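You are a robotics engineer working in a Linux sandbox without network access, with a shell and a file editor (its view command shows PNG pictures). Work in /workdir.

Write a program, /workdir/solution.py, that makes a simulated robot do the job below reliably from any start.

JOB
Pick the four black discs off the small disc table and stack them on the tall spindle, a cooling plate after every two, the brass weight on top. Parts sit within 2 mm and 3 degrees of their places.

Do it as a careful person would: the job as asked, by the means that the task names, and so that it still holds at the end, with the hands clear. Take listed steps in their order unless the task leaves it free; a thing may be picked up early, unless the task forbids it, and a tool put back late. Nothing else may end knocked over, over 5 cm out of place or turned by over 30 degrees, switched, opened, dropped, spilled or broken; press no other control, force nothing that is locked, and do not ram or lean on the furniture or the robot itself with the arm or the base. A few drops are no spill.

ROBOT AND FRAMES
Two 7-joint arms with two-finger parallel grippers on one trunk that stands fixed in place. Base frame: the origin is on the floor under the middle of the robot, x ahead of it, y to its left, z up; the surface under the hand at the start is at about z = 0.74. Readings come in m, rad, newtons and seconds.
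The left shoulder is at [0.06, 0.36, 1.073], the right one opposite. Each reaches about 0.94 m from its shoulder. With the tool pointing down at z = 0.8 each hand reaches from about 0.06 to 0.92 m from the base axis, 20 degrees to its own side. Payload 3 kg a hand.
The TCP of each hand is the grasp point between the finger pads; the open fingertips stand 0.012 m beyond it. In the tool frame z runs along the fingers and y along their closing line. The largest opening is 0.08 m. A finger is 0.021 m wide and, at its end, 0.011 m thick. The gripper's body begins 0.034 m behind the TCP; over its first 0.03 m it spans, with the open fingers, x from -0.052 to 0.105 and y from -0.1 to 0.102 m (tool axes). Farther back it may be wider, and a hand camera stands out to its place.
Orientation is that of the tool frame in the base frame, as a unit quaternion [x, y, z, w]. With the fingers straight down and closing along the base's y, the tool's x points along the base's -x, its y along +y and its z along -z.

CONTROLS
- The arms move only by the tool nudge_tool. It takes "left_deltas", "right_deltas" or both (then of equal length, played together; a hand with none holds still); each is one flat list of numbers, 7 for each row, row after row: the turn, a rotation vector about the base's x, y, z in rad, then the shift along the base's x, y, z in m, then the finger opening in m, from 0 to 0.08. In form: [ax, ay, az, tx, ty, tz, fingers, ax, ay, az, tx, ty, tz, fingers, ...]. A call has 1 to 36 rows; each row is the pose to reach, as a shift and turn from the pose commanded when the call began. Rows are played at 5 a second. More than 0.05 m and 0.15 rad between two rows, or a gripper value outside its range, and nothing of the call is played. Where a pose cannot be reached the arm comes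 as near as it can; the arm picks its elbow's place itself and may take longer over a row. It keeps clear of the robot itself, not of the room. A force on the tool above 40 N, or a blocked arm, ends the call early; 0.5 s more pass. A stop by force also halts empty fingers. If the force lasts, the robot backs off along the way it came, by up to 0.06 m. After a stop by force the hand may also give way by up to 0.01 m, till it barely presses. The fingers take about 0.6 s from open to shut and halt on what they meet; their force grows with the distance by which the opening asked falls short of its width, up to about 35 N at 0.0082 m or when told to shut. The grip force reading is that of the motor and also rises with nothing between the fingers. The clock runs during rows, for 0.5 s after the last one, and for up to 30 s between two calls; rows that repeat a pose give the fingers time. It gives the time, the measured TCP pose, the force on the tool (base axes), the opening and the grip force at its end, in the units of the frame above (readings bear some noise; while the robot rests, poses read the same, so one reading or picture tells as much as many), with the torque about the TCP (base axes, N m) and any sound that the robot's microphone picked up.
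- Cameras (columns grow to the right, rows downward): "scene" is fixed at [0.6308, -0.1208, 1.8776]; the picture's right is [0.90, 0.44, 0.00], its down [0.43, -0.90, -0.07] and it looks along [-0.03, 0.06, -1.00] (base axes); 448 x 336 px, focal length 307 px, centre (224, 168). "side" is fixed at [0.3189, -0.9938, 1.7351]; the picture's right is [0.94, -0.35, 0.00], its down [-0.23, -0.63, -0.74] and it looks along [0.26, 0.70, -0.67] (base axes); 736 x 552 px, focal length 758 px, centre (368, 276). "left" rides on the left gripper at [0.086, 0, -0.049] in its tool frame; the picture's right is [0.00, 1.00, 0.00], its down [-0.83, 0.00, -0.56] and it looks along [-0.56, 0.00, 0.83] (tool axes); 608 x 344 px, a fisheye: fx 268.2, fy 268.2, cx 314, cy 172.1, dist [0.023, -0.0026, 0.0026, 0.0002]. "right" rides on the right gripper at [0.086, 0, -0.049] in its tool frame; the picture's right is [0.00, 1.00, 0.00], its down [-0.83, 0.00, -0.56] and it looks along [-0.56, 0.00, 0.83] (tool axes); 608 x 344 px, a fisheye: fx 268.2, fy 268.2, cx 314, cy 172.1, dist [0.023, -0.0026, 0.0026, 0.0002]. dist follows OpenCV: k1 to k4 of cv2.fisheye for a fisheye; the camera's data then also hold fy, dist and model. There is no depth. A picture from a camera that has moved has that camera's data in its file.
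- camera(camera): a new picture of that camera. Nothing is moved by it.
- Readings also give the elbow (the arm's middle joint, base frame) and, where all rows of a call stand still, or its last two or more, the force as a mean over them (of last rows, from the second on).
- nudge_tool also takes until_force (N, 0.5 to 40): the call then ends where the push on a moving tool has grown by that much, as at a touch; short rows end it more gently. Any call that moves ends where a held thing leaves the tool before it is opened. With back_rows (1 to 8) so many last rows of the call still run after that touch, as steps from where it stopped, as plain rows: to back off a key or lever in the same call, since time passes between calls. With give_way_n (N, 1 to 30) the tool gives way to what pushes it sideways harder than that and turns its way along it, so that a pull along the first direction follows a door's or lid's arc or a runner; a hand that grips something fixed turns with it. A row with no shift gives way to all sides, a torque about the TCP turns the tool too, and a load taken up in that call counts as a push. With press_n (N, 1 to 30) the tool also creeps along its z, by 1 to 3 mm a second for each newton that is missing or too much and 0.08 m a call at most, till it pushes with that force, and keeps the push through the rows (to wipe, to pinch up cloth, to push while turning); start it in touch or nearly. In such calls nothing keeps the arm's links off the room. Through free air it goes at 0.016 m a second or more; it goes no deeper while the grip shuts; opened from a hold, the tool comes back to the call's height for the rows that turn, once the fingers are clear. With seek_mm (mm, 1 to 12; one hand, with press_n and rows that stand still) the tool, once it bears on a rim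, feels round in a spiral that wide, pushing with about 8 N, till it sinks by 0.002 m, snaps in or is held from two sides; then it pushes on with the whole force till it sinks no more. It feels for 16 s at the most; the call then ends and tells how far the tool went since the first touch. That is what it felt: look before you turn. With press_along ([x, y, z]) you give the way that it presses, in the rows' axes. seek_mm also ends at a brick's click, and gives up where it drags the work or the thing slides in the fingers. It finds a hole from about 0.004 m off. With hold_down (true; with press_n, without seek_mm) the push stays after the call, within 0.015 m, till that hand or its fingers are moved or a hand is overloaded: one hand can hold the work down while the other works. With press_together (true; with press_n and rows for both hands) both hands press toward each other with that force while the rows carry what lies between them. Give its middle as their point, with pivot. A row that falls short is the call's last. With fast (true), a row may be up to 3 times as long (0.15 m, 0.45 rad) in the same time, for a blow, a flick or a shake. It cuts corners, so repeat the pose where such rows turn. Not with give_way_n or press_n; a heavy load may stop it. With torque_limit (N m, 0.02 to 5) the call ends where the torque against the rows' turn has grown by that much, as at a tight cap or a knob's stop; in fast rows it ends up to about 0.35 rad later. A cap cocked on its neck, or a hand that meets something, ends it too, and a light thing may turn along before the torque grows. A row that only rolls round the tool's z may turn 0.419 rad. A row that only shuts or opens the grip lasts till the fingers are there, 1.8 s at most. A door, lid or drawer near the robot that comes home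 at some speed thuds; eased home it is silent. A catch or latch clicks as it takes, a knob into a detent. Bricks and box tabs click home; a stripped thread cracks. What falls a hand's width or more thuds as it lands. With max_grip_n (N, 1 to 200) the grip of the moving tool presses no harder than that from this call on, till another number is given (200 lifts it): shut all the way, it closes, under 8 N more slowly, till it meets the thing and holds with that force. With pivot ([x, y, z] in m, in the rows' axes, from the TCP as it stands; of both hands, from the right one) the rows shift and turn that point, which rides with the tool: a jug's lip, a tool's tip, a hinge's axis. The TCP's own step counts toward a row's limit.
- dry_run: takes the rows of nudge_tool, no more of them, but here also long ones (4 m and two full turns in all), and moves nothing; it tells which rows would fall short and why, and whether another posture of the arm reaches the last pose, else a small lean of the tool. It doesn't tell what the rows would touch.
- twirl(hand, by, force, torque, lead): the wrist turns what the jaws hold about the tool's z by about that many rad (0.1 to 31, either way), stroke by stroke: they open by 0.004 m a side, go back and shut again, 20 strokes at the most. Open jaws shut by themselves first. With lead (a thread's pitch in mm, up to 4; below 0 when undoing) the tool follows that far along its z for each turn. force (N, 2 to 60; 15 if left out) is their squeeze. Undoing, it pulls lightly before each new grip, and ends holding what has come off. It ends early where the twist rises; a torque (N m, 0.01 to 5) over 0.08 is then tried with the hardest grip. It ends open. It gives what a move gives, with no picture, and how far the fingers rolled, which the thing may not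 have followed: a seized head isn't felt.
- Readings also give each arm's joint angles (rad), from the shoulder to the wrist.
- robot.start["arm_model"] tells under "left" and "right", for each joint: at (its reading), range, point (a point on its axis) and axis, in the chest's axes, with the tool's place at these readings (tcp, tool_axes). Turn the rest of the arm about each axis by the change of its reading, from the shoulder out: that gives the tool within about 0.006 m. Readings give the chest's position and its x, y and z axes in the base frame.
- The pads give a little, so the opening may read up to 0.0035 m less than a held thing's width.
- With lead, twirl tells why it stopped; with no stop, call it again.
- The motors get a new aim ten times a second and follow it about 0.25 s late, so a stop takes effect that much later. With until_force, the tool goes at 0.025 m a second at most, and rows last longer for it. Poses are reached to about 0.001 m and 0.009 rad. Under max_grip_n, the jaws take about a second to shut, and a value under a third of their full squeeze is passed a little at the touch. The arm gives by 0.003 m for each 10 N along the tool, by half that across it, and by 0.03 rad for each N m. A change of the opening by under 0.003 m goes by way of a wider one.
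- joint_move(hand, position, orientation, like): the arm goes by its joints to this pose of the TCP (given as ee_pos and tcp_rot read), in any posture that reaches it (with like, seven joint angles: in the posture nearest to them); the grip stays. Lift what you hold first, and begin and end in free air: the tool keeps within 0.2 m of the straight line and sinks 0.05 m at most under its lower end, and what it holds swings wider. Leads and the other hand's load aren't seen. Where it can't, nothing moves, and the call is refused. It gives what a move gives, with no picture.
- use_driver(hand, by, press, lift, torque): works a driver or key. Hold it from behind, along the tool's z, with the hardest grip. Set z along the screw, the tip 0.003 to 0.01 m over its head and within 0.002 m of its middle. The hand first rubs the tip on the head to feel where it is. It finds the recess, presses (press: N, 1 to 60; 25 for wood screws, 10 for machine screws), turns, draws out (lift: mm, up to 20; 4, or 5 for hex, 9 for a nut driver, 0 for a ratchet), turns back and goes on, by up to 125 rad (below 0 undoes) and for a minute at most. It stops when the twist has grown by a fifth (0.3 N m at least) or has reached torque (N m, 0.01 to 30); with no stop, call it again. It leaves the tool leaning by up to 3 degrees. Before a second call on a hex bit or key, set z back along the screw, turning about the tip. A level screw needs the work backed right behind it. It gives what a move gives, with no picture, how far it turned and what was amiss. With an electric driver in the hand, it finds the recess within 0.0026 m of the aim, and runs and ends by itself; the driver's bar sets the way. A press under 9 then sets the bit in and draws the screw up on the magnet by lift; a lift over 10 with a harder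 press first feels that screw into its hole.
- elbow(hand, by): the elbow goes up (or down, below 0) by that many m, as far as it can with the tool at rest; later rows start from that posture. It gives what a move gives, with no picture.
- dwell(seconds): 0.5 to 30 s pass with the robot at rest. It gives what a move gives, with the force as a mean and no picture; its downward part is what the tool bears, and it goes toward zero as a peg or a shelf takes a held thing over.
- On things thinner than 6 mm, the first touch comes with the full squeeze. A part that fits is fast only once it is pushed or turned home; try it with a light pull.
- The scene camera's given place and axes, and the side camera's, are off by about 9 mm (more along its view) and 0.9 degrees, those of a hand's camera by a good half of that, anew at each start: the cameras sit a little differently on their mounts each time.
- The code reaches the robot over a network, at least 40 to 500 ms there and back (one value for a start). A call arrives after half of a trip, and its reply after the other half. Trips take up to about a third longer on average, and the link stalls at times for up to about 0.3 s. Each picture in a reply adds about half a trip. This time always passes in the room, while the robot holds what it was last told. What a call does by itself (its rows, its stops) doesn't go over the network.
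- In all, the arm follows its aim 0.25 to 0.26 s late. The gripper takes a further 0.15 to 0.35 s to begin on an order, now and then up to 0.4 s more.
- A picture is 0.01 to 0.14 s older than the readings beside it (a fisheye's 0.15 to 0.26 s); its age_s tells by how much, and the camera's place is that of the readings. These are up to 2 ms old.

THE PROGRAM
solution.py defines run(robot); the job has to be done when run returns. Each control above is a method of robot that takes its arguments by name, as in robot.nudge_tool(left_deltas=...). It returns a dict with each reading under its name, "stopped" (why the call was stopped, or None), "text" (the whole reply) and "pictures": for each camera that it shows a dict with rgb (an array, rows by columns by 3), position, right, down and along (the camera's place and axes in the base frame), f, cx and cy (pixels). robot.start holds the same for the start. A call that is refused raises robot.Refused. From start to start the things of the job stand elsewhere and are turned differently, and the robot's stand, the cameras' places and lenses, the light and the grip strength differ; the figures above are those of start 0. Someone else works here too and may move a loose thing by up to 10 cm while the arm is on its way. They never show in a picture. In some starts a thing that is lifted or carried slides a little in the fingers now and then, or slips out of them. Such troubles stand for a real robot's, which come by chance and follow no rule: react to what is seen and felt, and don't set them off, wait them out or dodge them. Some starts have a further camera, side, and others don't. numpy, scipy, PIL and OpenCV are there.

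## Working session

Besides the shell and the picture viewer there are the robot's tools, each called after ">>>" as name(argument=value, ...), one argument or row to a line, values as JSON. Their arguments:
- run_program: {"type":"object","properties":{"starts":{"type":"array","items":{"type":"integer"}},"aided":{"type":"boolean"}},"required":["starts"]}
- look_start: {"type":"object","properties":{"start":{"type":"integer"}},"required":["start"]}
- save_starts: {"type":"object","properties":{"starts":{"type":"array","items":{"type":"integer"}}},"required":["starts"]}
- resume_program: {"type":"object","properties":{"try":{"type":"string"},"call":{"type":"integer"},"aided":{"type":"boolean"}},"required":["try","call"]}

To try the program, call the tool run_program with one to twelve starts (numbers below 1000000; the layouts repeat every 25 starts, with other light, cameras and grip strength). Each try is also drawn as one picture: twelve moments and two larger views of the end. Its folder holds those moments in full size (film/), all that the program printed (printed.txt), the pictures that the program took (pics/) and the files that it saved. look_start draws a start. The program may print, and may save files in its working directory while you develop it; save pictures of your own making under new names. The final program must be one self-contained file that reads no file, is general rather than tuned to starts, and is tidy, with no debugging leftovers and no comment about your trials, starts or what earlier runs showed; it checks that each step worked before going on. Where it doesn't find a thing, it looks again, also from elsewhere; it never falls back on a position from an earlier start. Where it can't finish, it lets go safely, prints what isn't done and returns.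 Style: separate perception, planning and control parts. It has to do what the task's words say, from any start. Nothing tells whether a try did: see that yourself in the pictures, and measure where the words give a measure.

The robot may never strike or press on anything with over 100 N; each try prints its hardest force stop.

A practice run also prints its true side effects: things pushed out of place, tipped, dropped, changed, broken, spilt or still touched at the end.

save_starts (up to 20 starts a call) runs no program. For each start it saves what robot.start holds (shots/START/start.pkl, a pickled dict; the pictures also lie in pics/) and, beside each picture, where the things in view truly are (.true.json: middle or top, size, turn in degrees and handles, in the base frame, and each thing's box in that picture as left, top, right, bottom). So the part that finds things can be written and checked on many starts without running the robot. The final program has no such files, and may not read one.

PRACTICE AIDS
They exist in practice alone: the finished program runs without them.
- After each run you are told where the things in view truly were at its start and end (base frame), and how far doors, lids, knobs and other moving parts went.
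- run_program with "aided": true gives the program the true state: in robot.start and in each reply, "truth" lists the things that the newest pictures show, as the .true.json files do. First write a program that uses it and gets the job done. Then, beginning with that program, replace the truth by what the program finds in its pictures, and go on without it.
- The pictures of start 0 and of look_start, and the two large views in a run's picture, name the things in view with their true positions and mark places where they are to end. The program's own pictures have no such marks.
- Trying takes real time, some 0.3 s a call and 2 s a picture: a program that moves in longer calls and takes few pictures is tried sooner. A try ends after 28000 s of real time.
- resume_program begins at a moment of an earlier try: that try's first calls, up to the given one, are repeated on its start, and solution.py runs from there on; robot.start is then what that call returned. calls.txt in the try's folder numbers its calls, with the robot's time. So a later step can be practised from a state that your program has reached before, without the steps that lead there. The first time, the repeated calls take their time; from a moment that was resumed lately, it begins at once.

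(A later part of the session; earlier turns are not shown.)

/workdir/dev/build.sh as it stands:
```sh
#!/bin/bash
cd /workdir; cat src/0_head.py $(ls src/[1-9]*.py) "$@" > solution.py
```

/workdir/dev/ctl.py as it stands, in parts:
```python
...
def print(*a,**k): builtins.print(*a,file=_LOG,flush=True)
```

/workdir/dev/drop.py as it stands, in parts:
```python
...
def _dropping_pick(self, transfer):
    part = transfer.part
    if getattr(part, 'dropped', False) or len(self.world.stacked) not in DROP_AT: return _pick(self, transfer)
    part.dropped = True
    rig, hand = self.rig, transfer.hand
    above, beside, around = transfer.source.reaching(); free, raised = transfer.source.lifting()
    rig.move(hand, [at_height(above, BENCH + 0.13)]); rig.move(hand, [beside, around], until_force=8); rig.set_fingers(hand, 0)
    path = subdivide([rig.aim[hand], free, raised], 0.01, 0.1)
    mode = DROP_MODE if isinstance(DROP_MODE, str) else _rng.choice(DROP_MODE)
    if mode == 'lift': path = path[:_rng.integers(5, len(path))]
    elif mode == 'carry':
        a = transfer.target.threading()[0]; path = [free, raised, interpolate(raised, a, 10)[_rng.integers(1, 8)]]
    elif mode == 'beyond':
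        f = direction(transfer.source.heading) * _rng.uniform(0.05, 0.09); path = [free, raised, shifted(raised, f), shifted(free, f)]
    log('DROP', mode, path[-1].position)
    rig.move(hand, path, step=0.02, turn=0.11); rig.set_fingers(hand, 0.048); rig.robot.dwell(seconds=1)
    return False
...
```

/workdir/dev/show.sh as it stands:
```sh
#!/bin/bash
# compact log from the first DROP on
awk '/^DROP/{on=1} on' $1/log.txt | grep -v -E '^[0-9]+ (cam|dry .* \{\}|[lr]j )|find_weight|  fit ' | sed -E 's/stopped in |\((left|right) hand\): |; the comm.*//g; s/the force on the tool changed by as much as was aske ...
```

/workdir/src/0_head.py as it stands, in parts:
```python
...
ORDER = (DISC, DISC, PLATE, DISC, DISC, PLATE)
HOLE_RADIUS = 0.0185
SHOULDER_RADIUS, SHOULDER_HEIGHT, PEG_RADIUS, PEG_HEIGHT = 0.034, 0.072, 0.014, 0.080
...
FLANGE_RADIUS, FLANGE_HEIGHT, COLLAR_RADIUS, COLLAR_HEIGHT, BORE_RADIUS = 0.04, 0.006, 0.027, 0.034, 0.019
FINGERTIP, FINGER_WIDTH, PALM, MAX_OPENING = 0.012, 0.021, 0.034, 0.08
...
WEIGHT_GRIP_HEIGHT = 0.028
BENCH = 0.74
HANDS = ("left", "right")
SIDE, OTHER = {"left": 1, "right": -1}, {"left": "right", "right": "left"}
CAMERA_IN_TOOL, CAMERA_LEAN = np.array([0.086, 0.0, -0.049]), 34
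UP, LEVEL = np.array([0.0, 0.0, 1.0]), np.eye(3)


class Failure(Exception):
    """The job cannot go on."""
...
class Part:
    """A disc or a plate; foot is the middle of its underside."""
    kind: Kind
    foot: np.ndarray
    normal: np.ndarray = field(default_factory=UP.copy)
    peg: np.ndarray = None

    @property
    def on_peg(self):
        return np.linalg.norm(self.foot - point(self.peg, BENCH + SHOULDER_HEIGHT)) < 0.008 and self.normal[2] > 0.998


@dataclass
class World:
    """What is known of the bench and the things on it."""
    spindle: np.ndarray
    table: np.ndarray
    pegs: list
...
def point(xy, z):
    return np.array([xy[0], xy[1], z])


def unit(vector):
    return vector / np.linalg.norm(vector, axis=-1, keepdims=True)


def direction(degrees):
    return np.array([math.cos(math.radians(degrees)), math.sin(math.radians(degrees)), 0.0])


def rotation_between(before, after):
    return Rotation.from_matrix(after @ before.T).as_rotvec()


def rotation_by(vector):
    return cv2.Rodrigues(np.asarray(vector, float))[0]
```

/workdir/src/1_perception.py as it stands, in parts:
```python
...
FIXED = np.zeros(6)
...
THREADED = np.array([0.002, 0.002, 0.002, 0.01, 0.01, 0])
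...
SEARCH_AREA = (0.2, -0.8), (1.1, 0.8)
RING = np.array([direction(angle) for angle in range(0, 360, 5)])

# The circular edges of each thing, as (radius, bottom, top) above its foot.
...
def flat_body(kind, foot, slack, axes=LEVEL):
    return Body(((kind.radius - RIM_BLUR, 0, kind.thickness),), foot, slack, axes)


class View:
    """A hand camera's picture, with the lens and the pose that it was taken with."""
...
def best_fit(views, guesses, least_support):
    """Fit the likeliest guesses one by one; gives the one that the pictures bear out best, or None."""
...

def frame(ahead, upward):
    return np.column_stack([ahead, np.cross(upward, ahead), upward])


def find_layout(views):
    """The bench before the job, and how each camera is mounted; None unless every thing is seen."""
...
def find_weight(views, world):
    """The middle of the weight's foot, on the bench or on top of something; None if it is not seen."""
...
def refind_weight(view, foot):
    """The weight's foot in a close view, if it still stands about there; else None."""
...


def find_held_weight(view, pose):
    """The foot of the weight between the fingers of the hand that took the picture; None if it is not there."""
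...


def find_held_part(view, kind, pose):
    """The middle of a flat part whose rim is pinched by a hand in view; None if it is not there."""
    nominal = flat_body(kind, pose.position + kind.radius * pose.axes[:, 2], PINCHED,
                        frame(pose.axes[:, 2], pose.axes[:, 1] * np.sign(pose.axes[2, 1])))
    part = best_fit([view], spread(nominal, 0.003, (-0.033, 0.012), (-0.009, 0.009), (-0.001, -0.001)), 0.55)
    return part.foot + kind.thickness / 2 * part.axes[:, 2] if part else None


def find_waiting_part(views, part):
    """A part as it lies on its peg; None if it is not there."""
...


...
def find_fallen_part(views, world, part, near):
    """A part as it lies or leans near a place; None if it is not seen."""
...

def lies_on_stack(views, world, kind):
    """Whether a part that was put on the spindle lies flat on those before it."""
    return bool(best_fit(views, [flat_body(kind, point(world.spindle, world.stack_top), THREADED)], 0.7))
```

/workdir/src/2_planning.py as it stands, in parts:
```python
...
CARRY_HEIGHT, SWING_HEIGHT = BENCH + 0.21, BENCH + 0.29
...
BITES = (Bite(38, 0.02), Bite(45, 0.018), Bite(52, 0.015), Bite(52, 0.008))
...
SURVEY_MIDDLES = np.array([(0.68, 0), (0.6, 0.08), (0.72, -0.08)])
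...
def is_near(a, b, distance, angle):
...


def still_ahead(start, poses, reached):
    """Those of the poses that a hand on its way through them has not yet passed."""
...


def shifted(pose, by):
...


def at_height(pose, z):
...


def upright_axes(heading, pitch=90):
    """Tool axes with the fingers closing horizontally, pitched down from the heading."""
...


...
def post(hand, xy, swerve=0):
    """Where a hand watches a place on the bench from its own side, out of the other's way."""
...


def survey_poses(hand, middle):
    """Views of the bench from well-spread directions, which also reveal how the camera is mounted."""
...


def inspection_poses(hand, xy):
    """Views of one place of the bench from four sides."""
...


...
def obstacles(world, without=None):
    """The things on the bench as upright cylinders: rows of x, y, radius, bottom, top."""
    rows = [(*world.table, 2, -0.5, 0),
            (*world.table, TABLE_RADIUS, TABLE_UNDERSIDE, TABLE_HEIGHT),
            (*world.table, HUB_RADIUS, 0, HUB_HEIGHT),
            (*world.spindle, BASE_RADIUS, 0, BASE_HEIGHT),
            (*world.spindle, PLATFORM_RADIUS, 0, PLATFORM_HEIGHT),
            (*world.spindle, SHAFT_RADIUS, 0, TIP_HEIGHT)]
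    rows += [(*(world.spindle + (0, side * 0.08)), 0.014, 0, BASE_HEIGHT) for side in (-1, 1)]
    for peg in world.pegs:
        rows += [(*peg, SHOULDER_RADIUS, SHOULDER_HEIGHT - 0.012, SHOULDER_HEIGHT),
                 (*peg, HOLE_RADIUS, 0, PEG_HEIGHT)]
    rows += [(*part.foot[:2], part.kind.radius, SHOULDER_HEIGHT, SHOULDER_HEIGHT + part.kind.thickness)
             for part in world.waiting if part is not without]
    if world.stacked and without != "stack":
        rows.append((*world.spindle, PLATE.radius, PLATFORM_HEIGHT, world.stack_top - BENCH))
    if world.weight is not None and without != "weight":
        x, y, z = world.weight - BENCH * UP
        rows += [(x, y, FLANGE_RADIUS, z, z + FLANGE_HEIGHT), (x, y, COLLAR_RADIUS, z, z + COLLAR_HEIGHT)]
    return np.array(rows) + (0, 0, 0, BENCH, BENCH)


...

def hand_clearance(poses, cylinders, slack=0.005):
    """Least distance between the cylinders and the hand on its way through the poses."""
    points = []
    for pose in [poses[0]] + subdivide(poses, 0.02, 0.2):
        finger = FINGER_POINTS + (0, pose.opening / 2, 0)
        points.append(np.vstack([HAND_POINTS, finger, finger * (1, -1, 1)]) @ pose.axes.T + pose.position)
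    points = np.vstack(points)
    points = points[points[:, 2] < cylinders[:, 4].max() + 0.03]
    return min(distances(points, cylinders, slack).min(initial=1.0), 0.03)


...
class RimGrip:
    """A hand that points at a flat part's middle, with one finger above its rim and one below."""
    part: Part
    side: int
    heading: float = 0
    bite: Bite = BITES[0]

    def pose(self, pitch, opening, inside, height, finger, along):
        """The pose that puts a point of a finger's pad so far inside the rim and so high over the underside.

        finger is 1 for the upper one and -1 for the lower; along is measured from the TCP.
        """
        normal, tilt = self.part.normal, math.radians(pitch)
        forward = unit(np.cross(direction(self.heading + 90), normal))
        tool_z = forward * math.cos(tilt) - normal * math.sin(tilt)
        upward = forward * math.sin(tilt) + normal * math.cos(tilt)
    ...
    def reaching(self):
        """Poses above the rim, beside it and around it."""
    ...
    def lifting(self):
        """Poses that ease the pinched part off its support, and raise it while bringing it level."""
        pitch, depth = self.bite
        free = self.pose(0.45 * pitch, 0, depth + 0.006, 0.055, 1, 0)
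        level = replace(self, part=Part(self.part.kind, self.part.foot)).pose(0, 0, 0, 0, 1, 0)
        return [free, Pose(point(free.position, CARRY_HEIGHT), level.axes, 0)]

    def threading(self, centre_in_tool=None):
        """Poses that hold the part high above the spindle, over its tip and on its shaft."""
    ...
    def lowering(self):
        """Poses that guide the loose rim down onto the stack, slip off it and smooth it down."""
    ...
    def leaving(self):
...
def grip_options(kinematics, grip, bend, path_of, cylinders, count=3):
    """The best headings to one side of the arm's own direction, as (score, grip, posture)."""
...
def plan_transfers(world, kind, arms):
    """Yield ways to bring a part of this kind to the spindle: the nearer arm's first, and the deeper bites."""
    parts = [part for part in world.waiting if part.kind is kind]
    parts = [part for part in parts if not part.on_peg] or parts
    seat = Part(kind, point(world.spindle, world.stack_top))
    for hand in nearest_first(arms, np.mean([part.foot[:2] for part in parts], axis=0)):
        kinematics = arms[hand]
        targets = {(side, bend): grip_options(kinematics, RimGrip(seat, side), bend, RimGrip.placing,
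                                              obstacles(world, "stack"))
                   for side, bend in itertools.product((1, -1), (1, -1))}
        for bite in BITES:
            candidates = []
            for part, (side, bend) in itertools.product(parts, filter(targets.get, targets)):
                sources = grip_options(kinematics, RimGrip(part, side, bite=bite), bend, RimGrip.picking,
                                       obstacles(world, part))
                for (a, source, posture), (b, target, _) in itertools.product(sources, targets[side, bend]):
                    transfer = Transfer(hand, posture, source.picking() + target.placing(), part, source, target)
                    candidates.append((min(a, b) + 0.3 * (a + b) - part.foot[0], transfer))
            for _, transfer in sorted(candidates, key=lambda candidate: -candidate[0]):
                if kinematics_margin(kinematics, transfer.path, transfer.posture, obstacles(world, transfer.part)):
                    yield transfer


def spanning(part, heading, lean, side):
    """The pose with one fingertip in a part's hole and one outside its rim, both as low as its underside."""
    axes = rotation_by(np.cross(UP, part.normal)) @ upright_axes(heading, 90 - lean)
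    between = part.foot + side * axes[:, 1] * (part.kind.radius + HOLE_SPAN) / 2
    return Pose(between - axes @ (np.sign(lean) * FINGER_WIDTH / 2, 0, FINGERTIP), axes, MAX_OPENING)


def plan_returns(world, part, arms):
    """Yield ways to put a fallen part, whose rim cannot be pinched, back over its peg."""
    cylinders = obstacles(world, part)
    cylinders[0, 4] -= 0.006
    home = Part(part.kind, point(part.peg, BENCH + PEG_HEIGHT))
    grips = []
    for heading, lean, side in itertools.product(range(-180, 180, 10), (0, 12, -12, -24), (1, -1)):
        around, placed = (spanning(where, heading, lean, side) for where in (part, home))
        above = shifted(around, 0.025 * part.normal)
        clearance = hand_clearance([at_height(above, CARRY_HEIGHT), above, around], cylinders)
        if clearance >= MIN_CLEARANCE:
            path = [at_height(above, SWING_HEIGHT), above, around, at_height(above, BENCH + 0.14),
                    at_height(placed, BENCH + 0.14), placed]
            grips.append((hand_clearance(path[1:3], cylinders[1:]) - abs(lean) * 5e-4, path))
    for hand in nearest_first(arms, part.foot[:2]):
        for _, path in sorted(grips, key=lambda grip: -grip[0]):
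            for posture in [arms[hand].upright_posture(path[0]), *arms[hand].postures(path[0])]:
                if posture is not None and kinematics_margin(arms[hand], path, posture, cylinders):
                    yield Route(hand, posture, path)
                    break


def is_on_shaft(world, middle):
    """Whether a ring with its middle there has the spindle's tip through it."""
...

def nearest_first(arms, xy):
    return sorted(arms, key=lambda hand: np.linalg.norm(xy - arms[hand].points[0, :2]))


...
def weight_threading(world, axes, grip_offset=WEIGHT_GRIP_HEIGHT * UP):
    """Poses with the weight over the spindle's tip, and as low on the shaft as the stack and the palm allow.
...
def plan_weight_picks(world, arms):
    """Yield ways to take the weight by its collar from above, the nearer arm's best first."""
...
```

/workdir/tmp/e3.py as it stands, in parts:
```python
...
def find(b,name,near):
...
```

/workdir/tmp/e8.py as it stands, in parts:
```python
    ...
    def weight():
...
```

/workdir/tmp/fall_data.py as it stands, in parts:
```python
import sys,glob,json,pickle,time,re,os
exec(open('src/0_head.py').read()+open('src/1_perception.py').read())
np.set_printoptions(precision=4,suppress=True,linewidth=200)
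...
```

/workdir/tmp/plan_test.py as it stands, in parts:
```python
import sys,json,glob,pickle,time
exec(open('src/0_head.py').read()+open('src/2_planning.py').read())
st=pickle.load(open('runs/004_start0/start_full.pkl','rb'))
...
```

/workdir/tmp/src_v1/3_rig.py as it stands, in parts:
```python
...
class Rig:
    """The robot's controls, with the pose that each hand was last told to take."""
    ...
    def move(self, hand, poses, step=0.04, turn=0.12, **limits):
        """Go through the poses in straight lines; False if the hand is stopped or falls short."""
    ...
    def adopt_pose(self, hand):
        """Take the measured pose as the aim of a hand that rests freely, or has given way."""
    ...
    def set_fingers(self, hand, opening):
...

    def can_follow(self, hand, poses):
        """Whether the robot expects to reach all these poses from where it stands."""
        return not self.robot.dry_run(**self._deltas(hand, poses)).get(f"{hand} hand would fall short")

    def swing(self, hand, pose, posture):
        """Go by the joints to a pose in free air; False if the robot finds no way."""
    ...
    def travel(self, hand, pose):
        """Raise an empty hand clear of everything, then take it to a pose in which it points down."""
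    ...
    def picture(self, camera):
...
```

```bash
cd /workdir && dev/show.sh runs/029_start8 200 | sed -n '76,130p'; grep -n "STOP\|>>" runs/029_start8/log.txt | grep -v "as much as" | cut -c1-330
```

```text
165 ln t302 (0.458 -0.154 1.030) p6 F(-0 -1 -0) o59.2 g0
   * find_waiting_part None 0.1s
   * find_fallen_part (([ 0.557 , -0.3393,  0.7404]), ([ 0.0071, -0.0075,  0.9999])) 2.4s
   no plan
--- return right [ 0.5571 -0.3915  0.752 ] [-0.0071  0.0075 -0.9999] [ 1.      0.     -0.0071]
183 rn t331 (0.558 -0.392 0.779) p90 F(0 1 1) o80.3 g0 |small (0.558 -0.339 0.741) t0 in(1 -53 39)
184 rn t333 (0.557 -0.392 0.753) p90 F(-1 0 0) o80.3 g0 |small (0.558 -0.339 0.741) t0 in(1 -53 12) STOP row 10 the force on the tool passed its limit at 40 N (the readings are from after th
185 rn t334 (0.557 -0.392 0.753) p90 F(0 0 0) o80.3 g0 |small (0.558 -0.339 0.741) t0 in(1 -53 12)
186 rn t336 (0.556 -0.392 0.753) p90 F(-1 0 -0) o72.2 g26 |small (0.557 -0.339 0.742) t0 in(1 -53 11)
187 rn t337 (0.558 -0.391 0.772) p90 F(-0 0 2) o13.5 g0 |small (0.568 -0.328 0.741) t0 in(10 -63 31) STOP row 3 the held thing left the tool
188 rn t342 (0.665 -0.265 0.880) p89 F(0 -0 -1) o0.0 g21
189 rn t345 (0.734 -0.181 0.880) p90 F(-0 -0 1) o0.0 g20
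190 rn t347 (0.734 -0.182 0.829) p90 F(-0 0 0) o0.0 g19
191 rn t353 (0.736 -0.195 0.830) p89 F(-6 -23 5) o75.5 g0
192 rn t362 (0.732 -0.180 1.028) p90 F(1 -0 -0) o79.1 g0
   * find_waiting_part None 0.1s
   * find_fallen_part (([ 0.5659, -0.3279,  0.7405]), ([-0.0043, -0.014 ,  0.9999])) 2.2s
   no plan
--- return right [ 0.5259 -0.3615  0.7519] [ 0.0043  0.014  -0.9999] [-0.6428  0.766   0.0079]
209 rn t389 (0.524 -0.361 0.777) p89 F(-1 -0 0) o79.1 g0 |small (0.542 -0.355 0.742) t0 in(-7 17 35)
210 rn t392 (0.525 -0.361 0.756) p89 F(0 0 1) o79.2 g0 |small (0.529 -0.368 0.741) t0 in(-8 -2 15) STOP row 10 touch
211 rn t393 (0.525 -0.361 0.756) p89 F(-0 -0 1) o79.1 g0 |small (0.529 -0.368 0.741) t0 in(-8 -2 15)
212 rn t394 (0.525 -0.361 0.756) p89 F(-0 -0 -1) o0.0 g20 |small (0.530 -0.368 0.741) t0 in(-8 -1 15)
213 rn t396 (0.525 -0.361 0.756) p89 F(0 -0 -0) o79.5 g0 |small (0.530 -0.368 0.741) t0 in(-8 -1 15)
214 rn t407 (0.526 -0.361 1.028) p89 F(1 -1 0) o79.5 g0
   * find_waiting_part None 0.1s
   * find_fallen_part (([ 0.5276, -0.3674,  0.7407]), ([0.0072, 0.0023, 1.    ])) 2.3s
   no plan
--- return right [ 0.5277 -0.4195  0.7528] [-0.0072 -0.0023 -1.    ] [ 1.     -0.     -0.0072]
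231 rn t435 (0.527 -0.419 0.779) p89 F(1 -0 -0) o79.5 g0 |small (0.530 -0.368 0.741) t0 in(3 -51 38)
232 rn t438 (0.527 -0.420 0.752) p89 F(0 0 -0) o79.5 g0 |small (0.530 -0.368 0.741) t0 in(3 -52 11) STOP row 10 touch
233 rn t438 (0.527 -0.420 0.752) p89 F(0 -1 -1) o79.5 g0 |small (0.530 -0.368 0.741) t0 in(3 -52 11)
234 rn t440 (0.527 -0.420 0.752) p89 F(-1 0 -0) o72.6 g26 |small (0.527 -0.367 0.742) t0 in(0 -53 10)
235 rn t446 (0.619 -0.315 0.879) p90 F(-1 -0 -2) o72.6 g26 |small (0.619 -0.262 0.869) t0 in(0 -53 10)
236 rn t449 (0.734 -0.180 0.881) p90 F(-1 -1 -1) o72.6 g26 |small (0.735 -0.128 0.869) t1 in(1 -52 11)
237 rn t452 (0.735 -0.183 0.834) p90 F(1 -0 -2) o72.6 g26 |small (0.734 -0.129 0.823) t0 in(-1 -54 11) STOP row 10 touch
238 rn t453 (0.735 -0.183 0.834) p90 F(-1 -0 0) o79.9 g0 |small (0.737 -0.130 0.813) t0 in(2 -53 21)
239 rn t462 (0.735 -0.182 1.028) p90 F(-0 0 0) o79.9 g0
   * find_waiting_part (([ 0.7366, -0.1314,  0.812 ]), ([0., 0., 1.])) 0.1s
--- cooling plate right [ 0.7366 -0.1314  0.812 ] 1 (38, 0.02) 63 81
247 rn t470 (0.692 -0.218 0.869) p38 F(-0 -0 1) o43.8 g0 |small (0.737 -0.130 0.813) t0 in(0 16 113)
248 rn t474 (0.709 -0.182 0.814) p38 F(0 0 -0) o43.8 g0 |small (0.737 -0.130 0.813) t0 in(-1 36 47)
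249 rn t476 (0.712 -0.181 0.820) p36 F(-0 1 11) o23.2 g26 |small (0.737 -0.129 0.817) t6 in(2 31 49)
250 rn t478 (0.707 -0.187 0.951) p0 F(-0 1 -2) o2.9 g26 |small (0.734 -0.135 0.950) t0 in(-0 -1 59)
251 rn t481 (0.513 -0.209 0.871) p6 F(-1 -1 -1) o2.9 g26 |small (0.523 -0.152 0.865) t6 in(-1 -0 59)
   * find_held_part [ 0.5229 -0.151   0.866 ] 0.1s
253 rn t482 (0.517 -0.202 0.869) p6 F(-1 -0 -1) o2.9 g26 |small (0.526 -0.146 0.863) t6 in(-0 0 57)
254 rn t484 (0.518 -0.202 0.838) p12 F(3 1 0) o2.9 g26 |small (0.528 -0.145 0.825) t12 in(-0 -0 59)
   * find_held_part [ 0.5277 -0.1427  0.826 ] 0.1s
256 rn t485 (0.518 -0.202 0.838) p12 F(-0 -0 0) o12.1 g0 |small (0.528 -0.145 0.824) t12 in(-0 -1 59)
257 rn t489 (0.513 -0.239 0.795) p54 F(-0 -0 0) o24.4 g0 |black (0.528 -0.145 0.775) t0 in(1 65 71)
258 rn t491 (0.507 -0.263 1.029) p50 F(0 1 -1) o24.4 g0
   * lies_on_stack True 0.0s
--- brass weight right [ 0.6083 -0.0508  0.768 ] [ 0.  0. -1.] [-0.1736 -0.9848 -0.    ]
264 rn t498 (0.606 -0.050 0.881) p90 F(0 -1 -0) o71.7 g0 |brass (0.609 -0.050 0.757) t0 in(-0 -3 124)
112:82 rn t145 (0.820 -0.317 0.834) p41 F(1 1 6) o6.8 g26 |small (0.823 -0.257 0.794) t36 in(-5 11 71) STOP stopped in row 4 (right hand): the held thing left the tool; the commanded pose is now the measured one
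205:145 rn t262 (0.719 -0.045 1.059) p76 F(0 1 1) o80.3 g0 >>right hand out of reach, approached as far as the arm can: row 7 (row 7: the arm is stretched; short by 0.01 m and 0.07 rad)
261:184 rn t333 (0.557 -0.392 0.753) p90 F(-1 0 0) o80.3 g0 |small (0.558 -0.339 0.741) t0 in(1 -53 12) STOP stopped in row 10 (right hand): the force on the tool passed its limit at 40 N (the readings are from after th
264:187 rn t337 (0.558 -0.391 0.772) p90 F(-0 0 2) o13.5 g0 |small (0.568 -0.328 0.741) t0 in(10 -63 31) STOP stopped in row 3 (right hand): the held thing left the tool; the commanded pose is now the measured one
```

View /workdir/runs/029_start8/film.png

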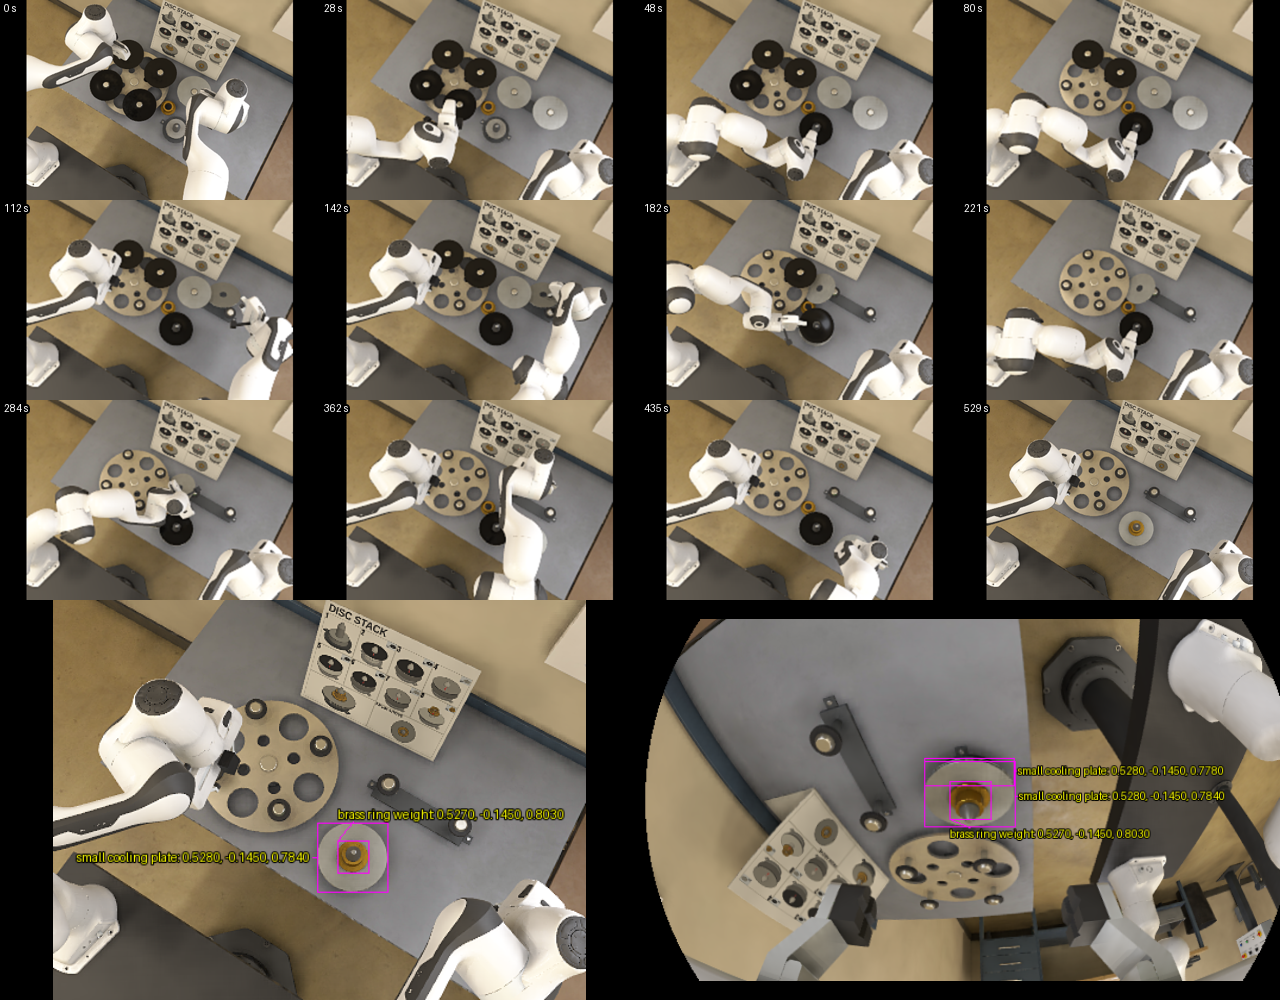

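```bash
cd /workdir && python3 - <<'EOF'
def sub(path, old, new, count=1):
    s=open(path).read(); assert old in s, (path, old[:60]); open(path,'w').write(s.replace(old,new,count))
p='src/0_head.py'
sub(p,'''UP, LEVEL = np.array([0.0, 0.0, 1.0]), np.eye(3)
''','''UP, LEVEL = np.array([0.0, 0.0, 1.0]), np.eye(3)
RING = np.array([(math.cos(angle), math.sin(angle), 0) for angle in np.radians(np.arange(0, 360, 5))])
''')
sub(p,'''    @property
    def on_peg(self):''','''    @property
    def axes(self):
        return frame(unit(np.cross((0, 1, 0), self.normal)), self.normal)

    @property
    def rim(self):
        return self.foot + self.kind.radius * RING @ self.axes.T

    @property
    def on_peg(self):''')
sub(p,'''def rotation_between(''','''def frame(ahead, upward):
    return np.column_stack([ahead, np.cross(upward, ahead), upward])


def rotation_between(''')
p='src/1_perception.py'
sub(p,'''RING = np.array([direction(angle) for angle in range(0, 360, 5)])
''','')
sub(p,'''def frame(ahead, upward):
    return np.column_stack([ahead, np.cross(upward, ahead), upward])


''','')
sub(p,'(-0.033, 0.012), (-0.009, 0.009)','(-0.036, 0.012), (-0.036, 0.036)')
sub(p,'''def lies_on_stack(views, world, kind):
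    """Whether a part that was put on the spindle lies flat on those before it."""
    return bool(best_fit(views, [flat_body(kind, point(world.spindle, world.stack_top), THREADED)], 0.7))''','''def find_seated_part(views, world, kind):
    """A part that lies flat on those stacked before it; None if it does not."""
    return best_fit(views, [flat_body(kind, point(world.spindle, world.stack_top), THREADED)], 0.7)''')
p='src/2_planning.py'
sub(p,'''    rows += [(*part.foot[:2], part.kind.radius, SHOULDER_HEIGHT, SHOULDER_HEIGHT + part.kind.thickness)
             for part in world.waiting if part is not without]
''','''    for part in world.waiting:
        if part is not without:
            heights = part.rim[:, 2] - BENCH
            rows.append((*part.foot[:2], part.kind.radius, heights.min(), heights.max() + part.kind.thickness))
''')
sub(p,'''def hand_clearance(''','''def way_from_under(part, cylinders):
    """The level shift that takes a part out from under whatever overhangs it."""
    offsets = part.rim[:, None, :2] - cylinders[:, :2]
    depths = (cylinders[:, 2] + 0.01 - np.linalg.norm(offsets, axis=2)) * (part.rim[:, 2:] + 0.005 < cylinders[:, 3])
    deepest = np.unravel_index(depths.argmax(), depths.shape)
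    return point(depths[deepest] * unit(offsets[deepest]), 0)


def hand_clearance(''')
sub(p,'''    heading: float = 0
    bite: Bite = BITES[0]
''','''    heading: float = 0
    bite: Bite = BITES[0]
    aside: np.ndarray = 0
''')
sub(p,'free = self.pose(0.45 * pitch, 0, depth + 0.006, 0.055, 1, 0)','free = shifted(self.pose(0.45 * pitch, 0, depth + 0.006, 0.055, 1, 0), self.aside)')
sub(p,'''                sources = grip_options(kinematics, RimGrip(part, side, bite=bite), bend, RimGrip.picking,
                                       obstacles(world, part))
''','''                cylinders = obstacles(world, part)
                grip = RimGrip(part, side, bite=bite, aside=way_from_under(part, cylinders))
                sources = grip_options(kinematics, grip, bend, RimGrip.picking, cylinders)
''')
sub(p,'axes = rotation_by(np.cross(UP, part.normal)) @ upright_axes(heading, 90 - lean)','axes = part.axes @ upright_axes(heading, 90 - lean)')
sub(p,'''            path = [at_height(above, SWING_HEIGHT), above, around, at_height(above, BENCH + 0.14),
                    at_height(placed, BENCH + 0.14), placed]
''','''            free = shifted(around, 0.02 * part.normal + aside)
            path = [at_height(above, SWING_HEIGHT), above, around, free, at_height(free, BENCH + 0.17),
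                    at_height(placed, BENCH + 0.17), placed]
''')
sub(p,'''    home = Part(part.kind, point(part.peg, BENCH + PEG_HEIGHT))
''','''    home, aside = Part(part.kind, point(part.peg, BENCH + PEG_HEIGHT)), way_from_under(part, cylinders)
''')
sub(p,'''def nearest_first(''','''def untried_first(plans, tried):
    """The plans in their order, except that those whose grip has been tried before come last."""
    repeats = []
    for plan in plans:
        if any(is_near(plan.path[2], earlier.path[2], 0.015, 0.15) for earlier in tried):
            repeats.append(plan)
        else:
            yield plan
    yield from repeats


def nearest_first(''')
open('src/4_job.py','w').write('''
Hold = namedtuple("Hold", "hand width lowering leaving")


class Job:
    """Carries out the steps of the job, and checks each before the next."""
    ATTEMPTS, THREADING_ATTEMPTS = 8, 4

    def __init__(self, robot):
        self.rig = Rig(robot)
        self.mounts = dict.fromkeys(HANDS, FIXED)
        self.world = None
        self.hold = None
        self.tried = []

    def do(self):
        self.survey()
        for kind in ORDER:
            self.stack(kind)
        self.add_weight()

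    def give_up(self):
        if self.hold:
            self.put_back()
        if self.world:
            self.take_posts()

    def left_to_do(self):
        stacked = len(self.world.stacked) if self.world else 0
        return ", ".join([kind.name for kind in ORDER[stacked:]] + ["brass weight"])

    # Looking

    def look(self, hand):
        return View(hand, self.rig.picture(hand), self.mounts[hand])

    def look_from(self, hand, poses):
        views = []
        for pose in poses:
            self.rig.travel(hand, pose)
            views.append(self.look(hand))
        return views

    def look_around(self, middle):
        return [view for hand in HANDS for view in self.look_from(hand, survey_poses(hand, middle))]

    def take_posts(self):
        for hand in sorted(HANDS, key=lambda hand: self.rig.aim[hand].position[2]):
            self.rig.travel(hand, post(hand, self.world.spindle))

    def look_from_posts(self):
        self.take_posts()
        return [self.look(hand) for hand in HANDS]

    def search(self, find, views):
        """Apply a finder to the views and, while it gives None, to views from elsewhere."""
        found = find(views)
        for middle in SURVEY_MIDDLES[:2]:
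            if found is None:
                found = find(self.look_around(middle))
        self.take_posts()
        return found

    def survey(self):
        for middle in SURVEY_MIDDLES:
            views = self.look_around(middle)
            layout = find_layout(views)
            if layout:
                self.world, self.mounts = layout
                self.locate_weight(views)
                return
        raise Failure("the discs, the plates and the spindle were not all found")

    def locate_weight(self, views):
        self.world.weight = self.search(lambda seen: find_weight(seen, self.world), views)
        if self.world.weight is None:
            raise Failure("the brass weight was not found")

    def locate_part(self, part, views, last_place):
        """Find a part on its peg, else fallen near its last place, else near any peg."""
        found = find_waiting_part(views, part)
        for xy in (last_place[:2], *sorted(self.world.pegs, key=lambda peg: math.dist(peg, last_place[:2]))):
            if found is None:
                hand = nearest_first(self.rig.arms, xy)[0]
                found = find_fallen_part(self.look_from(hand, inspection_poses(hand, xy)), self.world, part, xy)
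                self.take_posts()
        if found is None:
            raise Failure(f"a {part.kind.name} has left its peg and was not found")
        part.foot, part.normal = found.foot, found.normal

    def review(self, views, handled=None, last_place=None):
        """Bring the places of the loose things up to date: of a part just handled, and of any that has moved."""
        if handled:
            self.locate_part(handled, views, last_place)
        for part in self.world.waiting:
            if part is not handled and not (part.on_peg and find_waiting_part(views, part)):
                self.locate_part(part, views, part.foot)
        self.locate_weight(views)

    # Handling

    def approach(self, plans):
        """Swing to the start of the first plan that the robot can follow to its end; None if there is none."""
        for plan in itertools.islice(untried_first(plans, self.tried), 12):
            self.tried.append(plan)
            if (self.rig.swing(plan.hand, plan.path[0], plan.posture)
                    and self.rig.can_follow(plan.hand, plan.path[1:])):
                return plan
            self.take_posts()
        return None

    def grip(self, hold):
        self.rig.set_fingers(hold.hand, 0)
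        self.hold = hold

    def is_holding(self):
        return self.rig.pose(self.hold.hand).opening > max(self.hold.width - 0.004, 0.0004)

    def carry(self, poses, **pace):
        """Move the held thing, going on after a stop for as long as it is between the fingers."""
        hand, poses = self.hold.hand, [pose._replace(opening=0) for pose in poses]
        for _ in range(3):
            start = self.rig.aim[hand]
            if self.rig.move(hand, poses, **pace):
                return True
            if not self.is_holding():
                break
            poses = still_ahead(start, poses, self.rig.aim[hand])
        return False

    def release(self, opening):
        self.rig.set_fingers(self.hold.hand, opening)
        self.hold = None

    def put_back(self):
        """Open the hand; if it still holds its load, that first goes back to where it was taken."""
        rig, (hand, _, lowering, leaving) = self.rig, self.hold
        if not self.is_holding():
            return self.release(leaving[0].opening)
        high, *low = (pose._replace(opening=0) for pose in lowering)
        rig.move(hand, [at_height(rig.aim[hand], high.position[2]), high], step=0.03)
        rig.move(hand, low, until_force=6)
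        self.release(leaving[0].opening)
        rig.move(hand, leaving, until_force=12)

    # Discs and plates

    def stack(self, kind):
        for _ in range(self.ATTEMPTS):
            transfer = self.approach(plan_transfers(self.world, kind, self.rig.arms))
            if transfer is None:
                self.return_to_peg(kind)
                continue
            if self.pick(transfer) and self.thread(transfer):
                self.set_down(transfer)
                self.check_seat(transfer.part)
                return
            if self.hold:
                self.put_back()
            pose = self.rig.pose(transfer.hand)
            self.review(self.look_from_posts(), transfer.part, pose.position + kind.radius * pose.axes[:, 2])
        raise Failure(f"a {kind.name} could not be put on the spindle")

    def pick(self, transfer):
        rig, hand = self.rig, transfer.hand
        above, beside, around = transfer.source.reaching()
        free, raised = transfer.source.lifting()
        if not (rig.move(hand, [at_height(above, BENCH + 0.13)]) and rig.move(hand, [beside, around], until_force=8)):
            rig.move(hand, [at_height(beside, rig.aim[hand].position[2]), above], until_force=15)
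            return False
        self.grip(Hold(hand, transfer.part.kind.thickness, [raised, free, around], [around, beside]))
        return self.carry([free, raised], step=0.016, turn=0.11)

    def thread(self, transfer):
        """Bring the held part's hole over the spindle's tip; False if it has left the hand or will not go on."""
        rig, hand, kind = self.rig, transfer.hand, transfer.part.kind
        above, over, _ = transfer.target.threading()
        if not self.carry([above, over], step=0.03):
            return False
        for _ in range(self.THREADING_ATTEMPTS):
            rig.adopt_pose(hand)
            middle = self.watch_held_part(hand, kind)
            if middle is None:
                break
            _, over, on = transfer.target.threading(rig.aim[hand].axes.T @ (middle - rig.aim[hand].position))
            rig.move(hand, [over])
            rig.move(hand, [on], until_force=6)
            middle = find_held_part(self.look(OTHER[hand]), kind, rig.pose(hand))
            if middle is not None and is_on_shaft(self.world, middle):
                return True
            rig.move(hand, [over], step=0.012)
        return False

    def watch_held_part(self, hand, kind):
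        """The held part's middle as the other hand sees it, from its post or else from beside that."""
        for swerve in (0, 30):
            view, = self.look_from(OTHER[hand], [post(OTHER[hand], self.world.spindle, swerve)])
            middle = find_held_part(view, kind, self.rig.pose(hand))
            if middle is not None:
                break
        return middle

    def set_down(self, transfer):
        rig, hand = self.rig, transfer.hand
        self.release(0.012)
        rig.move(hand, transfer.target.lowering(), step=0.008, turn=0.1, until_force=12)
        clear, raised = transfer.target.leaving()
        rig.move(hand, [at_height(clear, max(clear.position[2], rig.aim[hand].position[2])), raised])

    def check_seat(self, part):
        views = self.look_from_posts()
        if self.search(lambda seen: find_seated_part(seen, self.world, part.kind), views) is None:
            raise Failure(f"a {part.kind.name} does not lie flat on the spindle")
        self.world.waiting.remove(part)
        self.world.stacked.append(part.kind)
        self.review(views)

    def return_to_peg(self, kind):
        """Lift a fallen part by its hole and its rim, and let it down over its peg."""
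        part = next((part for part in self.world.waiting if not part.on_peg), None)
        route = part and self.approach(plan_returns(self.world, part, self.rig.arms))
        if route is None:
            raise Failure(f"no arm has a free way to bring a {kind.name} to the spindle")
        rig, hand = self.rig, route.hand
        _, above, around, free, raised, over, placed = route.path
        rig.move(hand, [at_height(above, BENCH + 0.13)])
        if rig.move(hand, [above], until_force=6):
            rig.touch_down(hand, around)
            self.grip(Hold(hand, part.kind.radius - HOLE_RADIUS, [raised, free, around], [above]))
            if self.is_holding() and self.carry([free, raised, over], step=0.012, turn=0.08):
                rig.touch_down(hand, placed)
            self.release(MAX_OPENING)
        last_place = rig.pose(hand).position
        self.review(self.look_from_posts(), part, last_place)

    # The weight

    def add_weight(self):
        for _ in range(self.ATTEMPTS):
            pick = self.approach(plan_weight_picks(self.world, self.rig.arms))
            if pick is None:
                raise Failure("no arm has a free way to bring the brass weight to the spindle")
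            if self.take_weight(pick) and self.thread_weight(pick):
                self.release(pick.reaching[0].opening)
            elif self.hold:
                self.put_back()
            self.locate_weight(self.look_from_posts())
            if is_on_shaft(self.world, self.world.weight) and self.world.weight[2] == self.world.stack_top:
                return
        raise Failure("the brass weight could not be put on the spindle")

    def take_weight(self, pick):
        rig, hand = self.rig, pick.hand
        if not rig.move(hand, pick.reaching[1:2]):
            return False
        foot = refind_weight(self.look(hand), self.world.weight)
        if foot is None:
            return False
        above, around, eased, aside, raised = (
            shifted(pose, foot - self.world.weight) for pose in pick.reaching[1:] + pick.lifting)
        if not rig.move(hand, [above, around], until_force=6):
            return False
        self.grip(Hold(hand, 2 * COLLAR_RADIUS, [raised, aside, eased, around], [around]))
        if abs(rig.pose(hand).opening - self.hold.width) > 0.004:
            self.release(around.opening)
            return False
        rig.move(hand, [eased, aside], until_force=15)
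        return self.carry([raised], step=0.02) and self.is_holding()

    def thread_weight(self, pick):
        """Lower the held weight down the shaft; False if it has left the hand or will not go on."""
        rig, hand, axes = self.rig, pick.hand, pick.reaching[0].axes
        for _ in range(self.THREADING_ATTEMPTS):
            rig.adopt_pose(hand)
            foot = find_held_weight(self.look(hand), rig.pose(hand))
            offset = WEIGHT_GRIP_HEIGHT * UP if foot is None else rig.pose(hand).position - foot
            over, low = weight_threading(self.world, axes, offset)
            if not (self.carry([over], step=0.03) and self.is_holding()):
                break
            rig.move(hand, [shifted(low, 0.008 * UP)], step=0.004, give_way_n=2)
            rig.adopt_pose(hand)
            rig.move(hand, [at_height(rig.aim[hand], low.position[2])], until_force=5)
            if rig.pose(hand).position[2] < low.position[2] + 0.018:
                return True
            rig.move(hand, [at_height(rig.aim[hand], over.position[2])], step=0.01)
        return False


def run(robot):
    job = Job(robot)
    try:
        job.do()
    except (Failure, robot.Refused) as reason:
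        print(f"Stopped: {reason}. Not stacked: {job.left_to_do()}.")
        job.give_up()
    else:
        print("Done: four discs, two cooling plates and the brass weight are on the spindle.")
''')
sub('src/3_rig.py','''    def can_follow(''','''    def touch_down(self, hand, pose):
        """Bring the fingers along their own axis to a pose, and creep on until they touch or are a little past it."""
        short, past = (shifted(pose, length * pose.axes[:, 2])._replace(opening=self.aim[hand].opening)
                       for length in (-0.008, 0.004))
        if self.move(hand, [short], until_force=4):
            self.move(hand, [past], step=0.001, until_force=3)

    def can_follow(''')
sub('dev/drop.py',"rig.set_fingers(hand, 0.048); rig.robot.dwell(seconds=1)","rig.set_fingers(hand, 0.03); rig.robot.dwell(seconds=1); p = rig.aim[hand]; rig.move(hand, [shifted(p, -0.04 * p.axes[:, 2])]); rig.robot.dwell(seconds=1)")
EOF
cat > tmp/cfg.py <<'EOF'
DROP_AT, DROP_MODE = (0, 2, 4, 5), ('lift', 'carry', 'beyond')
EOF
dev/build.sh dev/harness.py dev/spy_run.py dev/drop.py tmp/cfg.py; python3 -c "import solution"
```

```text
(no output)
```

>>> run_program(
  starts=[1,2,3,4],
  aided=true,
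)

```text
start 1: the program ran to its end; ended at 266 s after 152 calls; force stops 1, the hardest at 49 N; side effects: none; picture: runs/030_start1/film.png
truly, at the start (base frame, m): black disc middle [0.629, 0.383, 0.813], turned -90.0 degrees; black disc middle [0.629, 0.176, 0.813], turned -90.0 degrees; small cooling plate middle [0.836, -0.03, 0.813], turned -90.0 degrees; black disc middle [0.836, 0.383, 0.813], turned -90.0 degrees; black disc middle [0.836, 0.176, 0.813], turned -90.0 degrees; small cooling plate middle [0.836, -0.24, 0.813], turned -90.0 degrees; brass ring weight middle [0.745, -0.178, 0.757], turned 58.0 degrees
truly, at the end (base frame, m): black disc middle [0.628, -0.045, 0.776], turned -99.0 degrees; black disc middle [0.628, -0.045, 0.775], turned -106.0 degrees; small cooling plate middle [0.835, -0.03, 0.814], turned -87.0 degrees; black disc middle [0.836, 0.383, 0.813], turned -90.0 degrees; black disc middle [0.836, 0.176, 0.813], turned -90.0 degrees; small cooling plate middle [0.943, -0.157, 0.779], turned -148.0 degrees; brass ring weight middle [0.745, -0.178, 0.757], turned 58.0 degrees
Stopped: no arm has a free way to bring a cooling plate to the spindle. Not stacked: cooling plate, black disc, black disc, cooling plate, brass weight.

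start 2: the program ran to its end; ended at 717 s after 325 calls; force stops 1, the hardest at 40 N; side effects: none; picture: runs/030_start2/film.png
truly, at the start (base frame, m): black disc middle [0.529, 0.284, 0.813], turned -90.0 degrees; black disc middle [0.529, 0.077, 0.813], turned -90.0 degrees; small cooling plate middle [0.736, -0.13, 0.813], turned -90.0 degrees; black disc middle [0.736, 0.284, 0.813], turned -90.0 degrees; black disc middle [0.736, 0.077, 0.813], turned -90.0 degrees; small cooling plate middle [0.736, -0.34, 0.813], turned -90.0 degrees; brass ring weight middle [0.462, -0.277, 0.757], turned 68.0 degrees
truly, at the end (base frame, m): black disc middle [0.528, -0.145, 0.776], turned -115.0 degrees; black disc middle [0.528, -0.144, 0.775], turned -93.0 degrees; small cooling plate middle [0.528, -0.145, 0.784], turned -7.0 degrees; black disc middle [0.528, -0.145, 0.781], turned -87.0 degrees; black disc middle [0.528, -0.145, 0.782], turned -108.0 degrees; small cooling plate middle [0.528, -0.145, 0.778], turned -114.0 degrees; brass ring weight middle [0.528, -0.145, 0.803], turned 69.0 degrees
Done: four discs, two cooling plates and the brass weight are on the spindle.

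start 3: the program ran to its end; ended at 224 s after 125 calls; force stops 0; side effects: none; picture: runs/030_start3/film.png
truly, at the start (base frame, m): black disc middle [0.629, 0.234, 0.813], turned -90.0 degrees; black disc middle [0.629, 0.027, 0.813], turned -90.0 degrees; small cooling plate middle [0.836, -0.18, 0.813], turned -90.0 degrees; black disc middle [0.836, 0.234, 0.813], turned -90.0 degrees; black disc middle [0.836, 0.027, 0.813], turned -90.0 degrees; small cooling plate middle [0.836, -0.39, 0.813], turned -90.0 degrees; brass ring weight middle [0.628, -0.374, 0.757], turned 96.0 degrees
truly, at the end (base frame, m): black disc middle [0.628, -0.195, 0.776], turned -110.0 degrees; black disc middle [0.628, -0.195, 0.775], turned -151.0 degrees; small cooling plate middle [0.836, -0.18, 0.813], turned -90.0 degrees; black disc middle [0.836, 0.234, 0.813], turned -90.0 degrees; black disc middle [0.836, 0.027, 0.813], turned -90.0 degrees; small cooling plate middle [0.903, -0.316, 0.78], turned -89.0 degrees; brass ring weight middle [0.628, -0.374, 0.757], turned 96.0 degrees
Stopped: no arm has a free way to bring a cooling plate to the spindle. Not stacked: cooling plate, black disc, black disc, cooling plate, brass weight.

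start 4: the program ran to its end; ended at 178 s after 80 calls; force stops 0; side effects: none; picture: runs/030_start4/film.png
truly, at the start (base frame, m): black disc middle [0.529, 0.383, 0.813], turned -90.0 degrees; black disc middle [0.529, 0.176, 0.813], turned -90.0 degrees; small cooling plate middle [0.736, -0.03, 0.813], turned -90.0 degrees; black disc middle [0.736, 0.383, 0.813], turned -90.0 degrees; black disc middle [0.736, 0.176, 0.813], turned -90.0 degrees; small cooling plate middle [0.736, -0.24, 0.813], turned -90.0 degrees; brass ring weight middle [0.44, -0.196, 0.757], turned 176.0 degrees
truly, at the end (base frame, m): black disc middle [0.529, 0.383, 0.813], turned -90.0 degrees; black disc middle [0.583, 0.089, 0.763], turned -25.0 degrees; small cooling plate middle [0.736, -0.03, 0.813], turned -90.0 degrees; black disc middle [0.736, 0.383, 0.813], turned -90.0 degrees; black disc middle [0.736, 0.176, 0.813], turned -90.0 degrees; small cooling plate middle [0.736, -0.24, 0.813], turned -90.0 degrees; brass ring weight middle [0.44, -0.196, 0.757], turned 176.0 degrees
Stopped: no arm has a free way to bring a black disc to the spindle. Not stacked: black disc, black disc, cooling plate, black disc, black disc, cooling plate, brass weight.
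```

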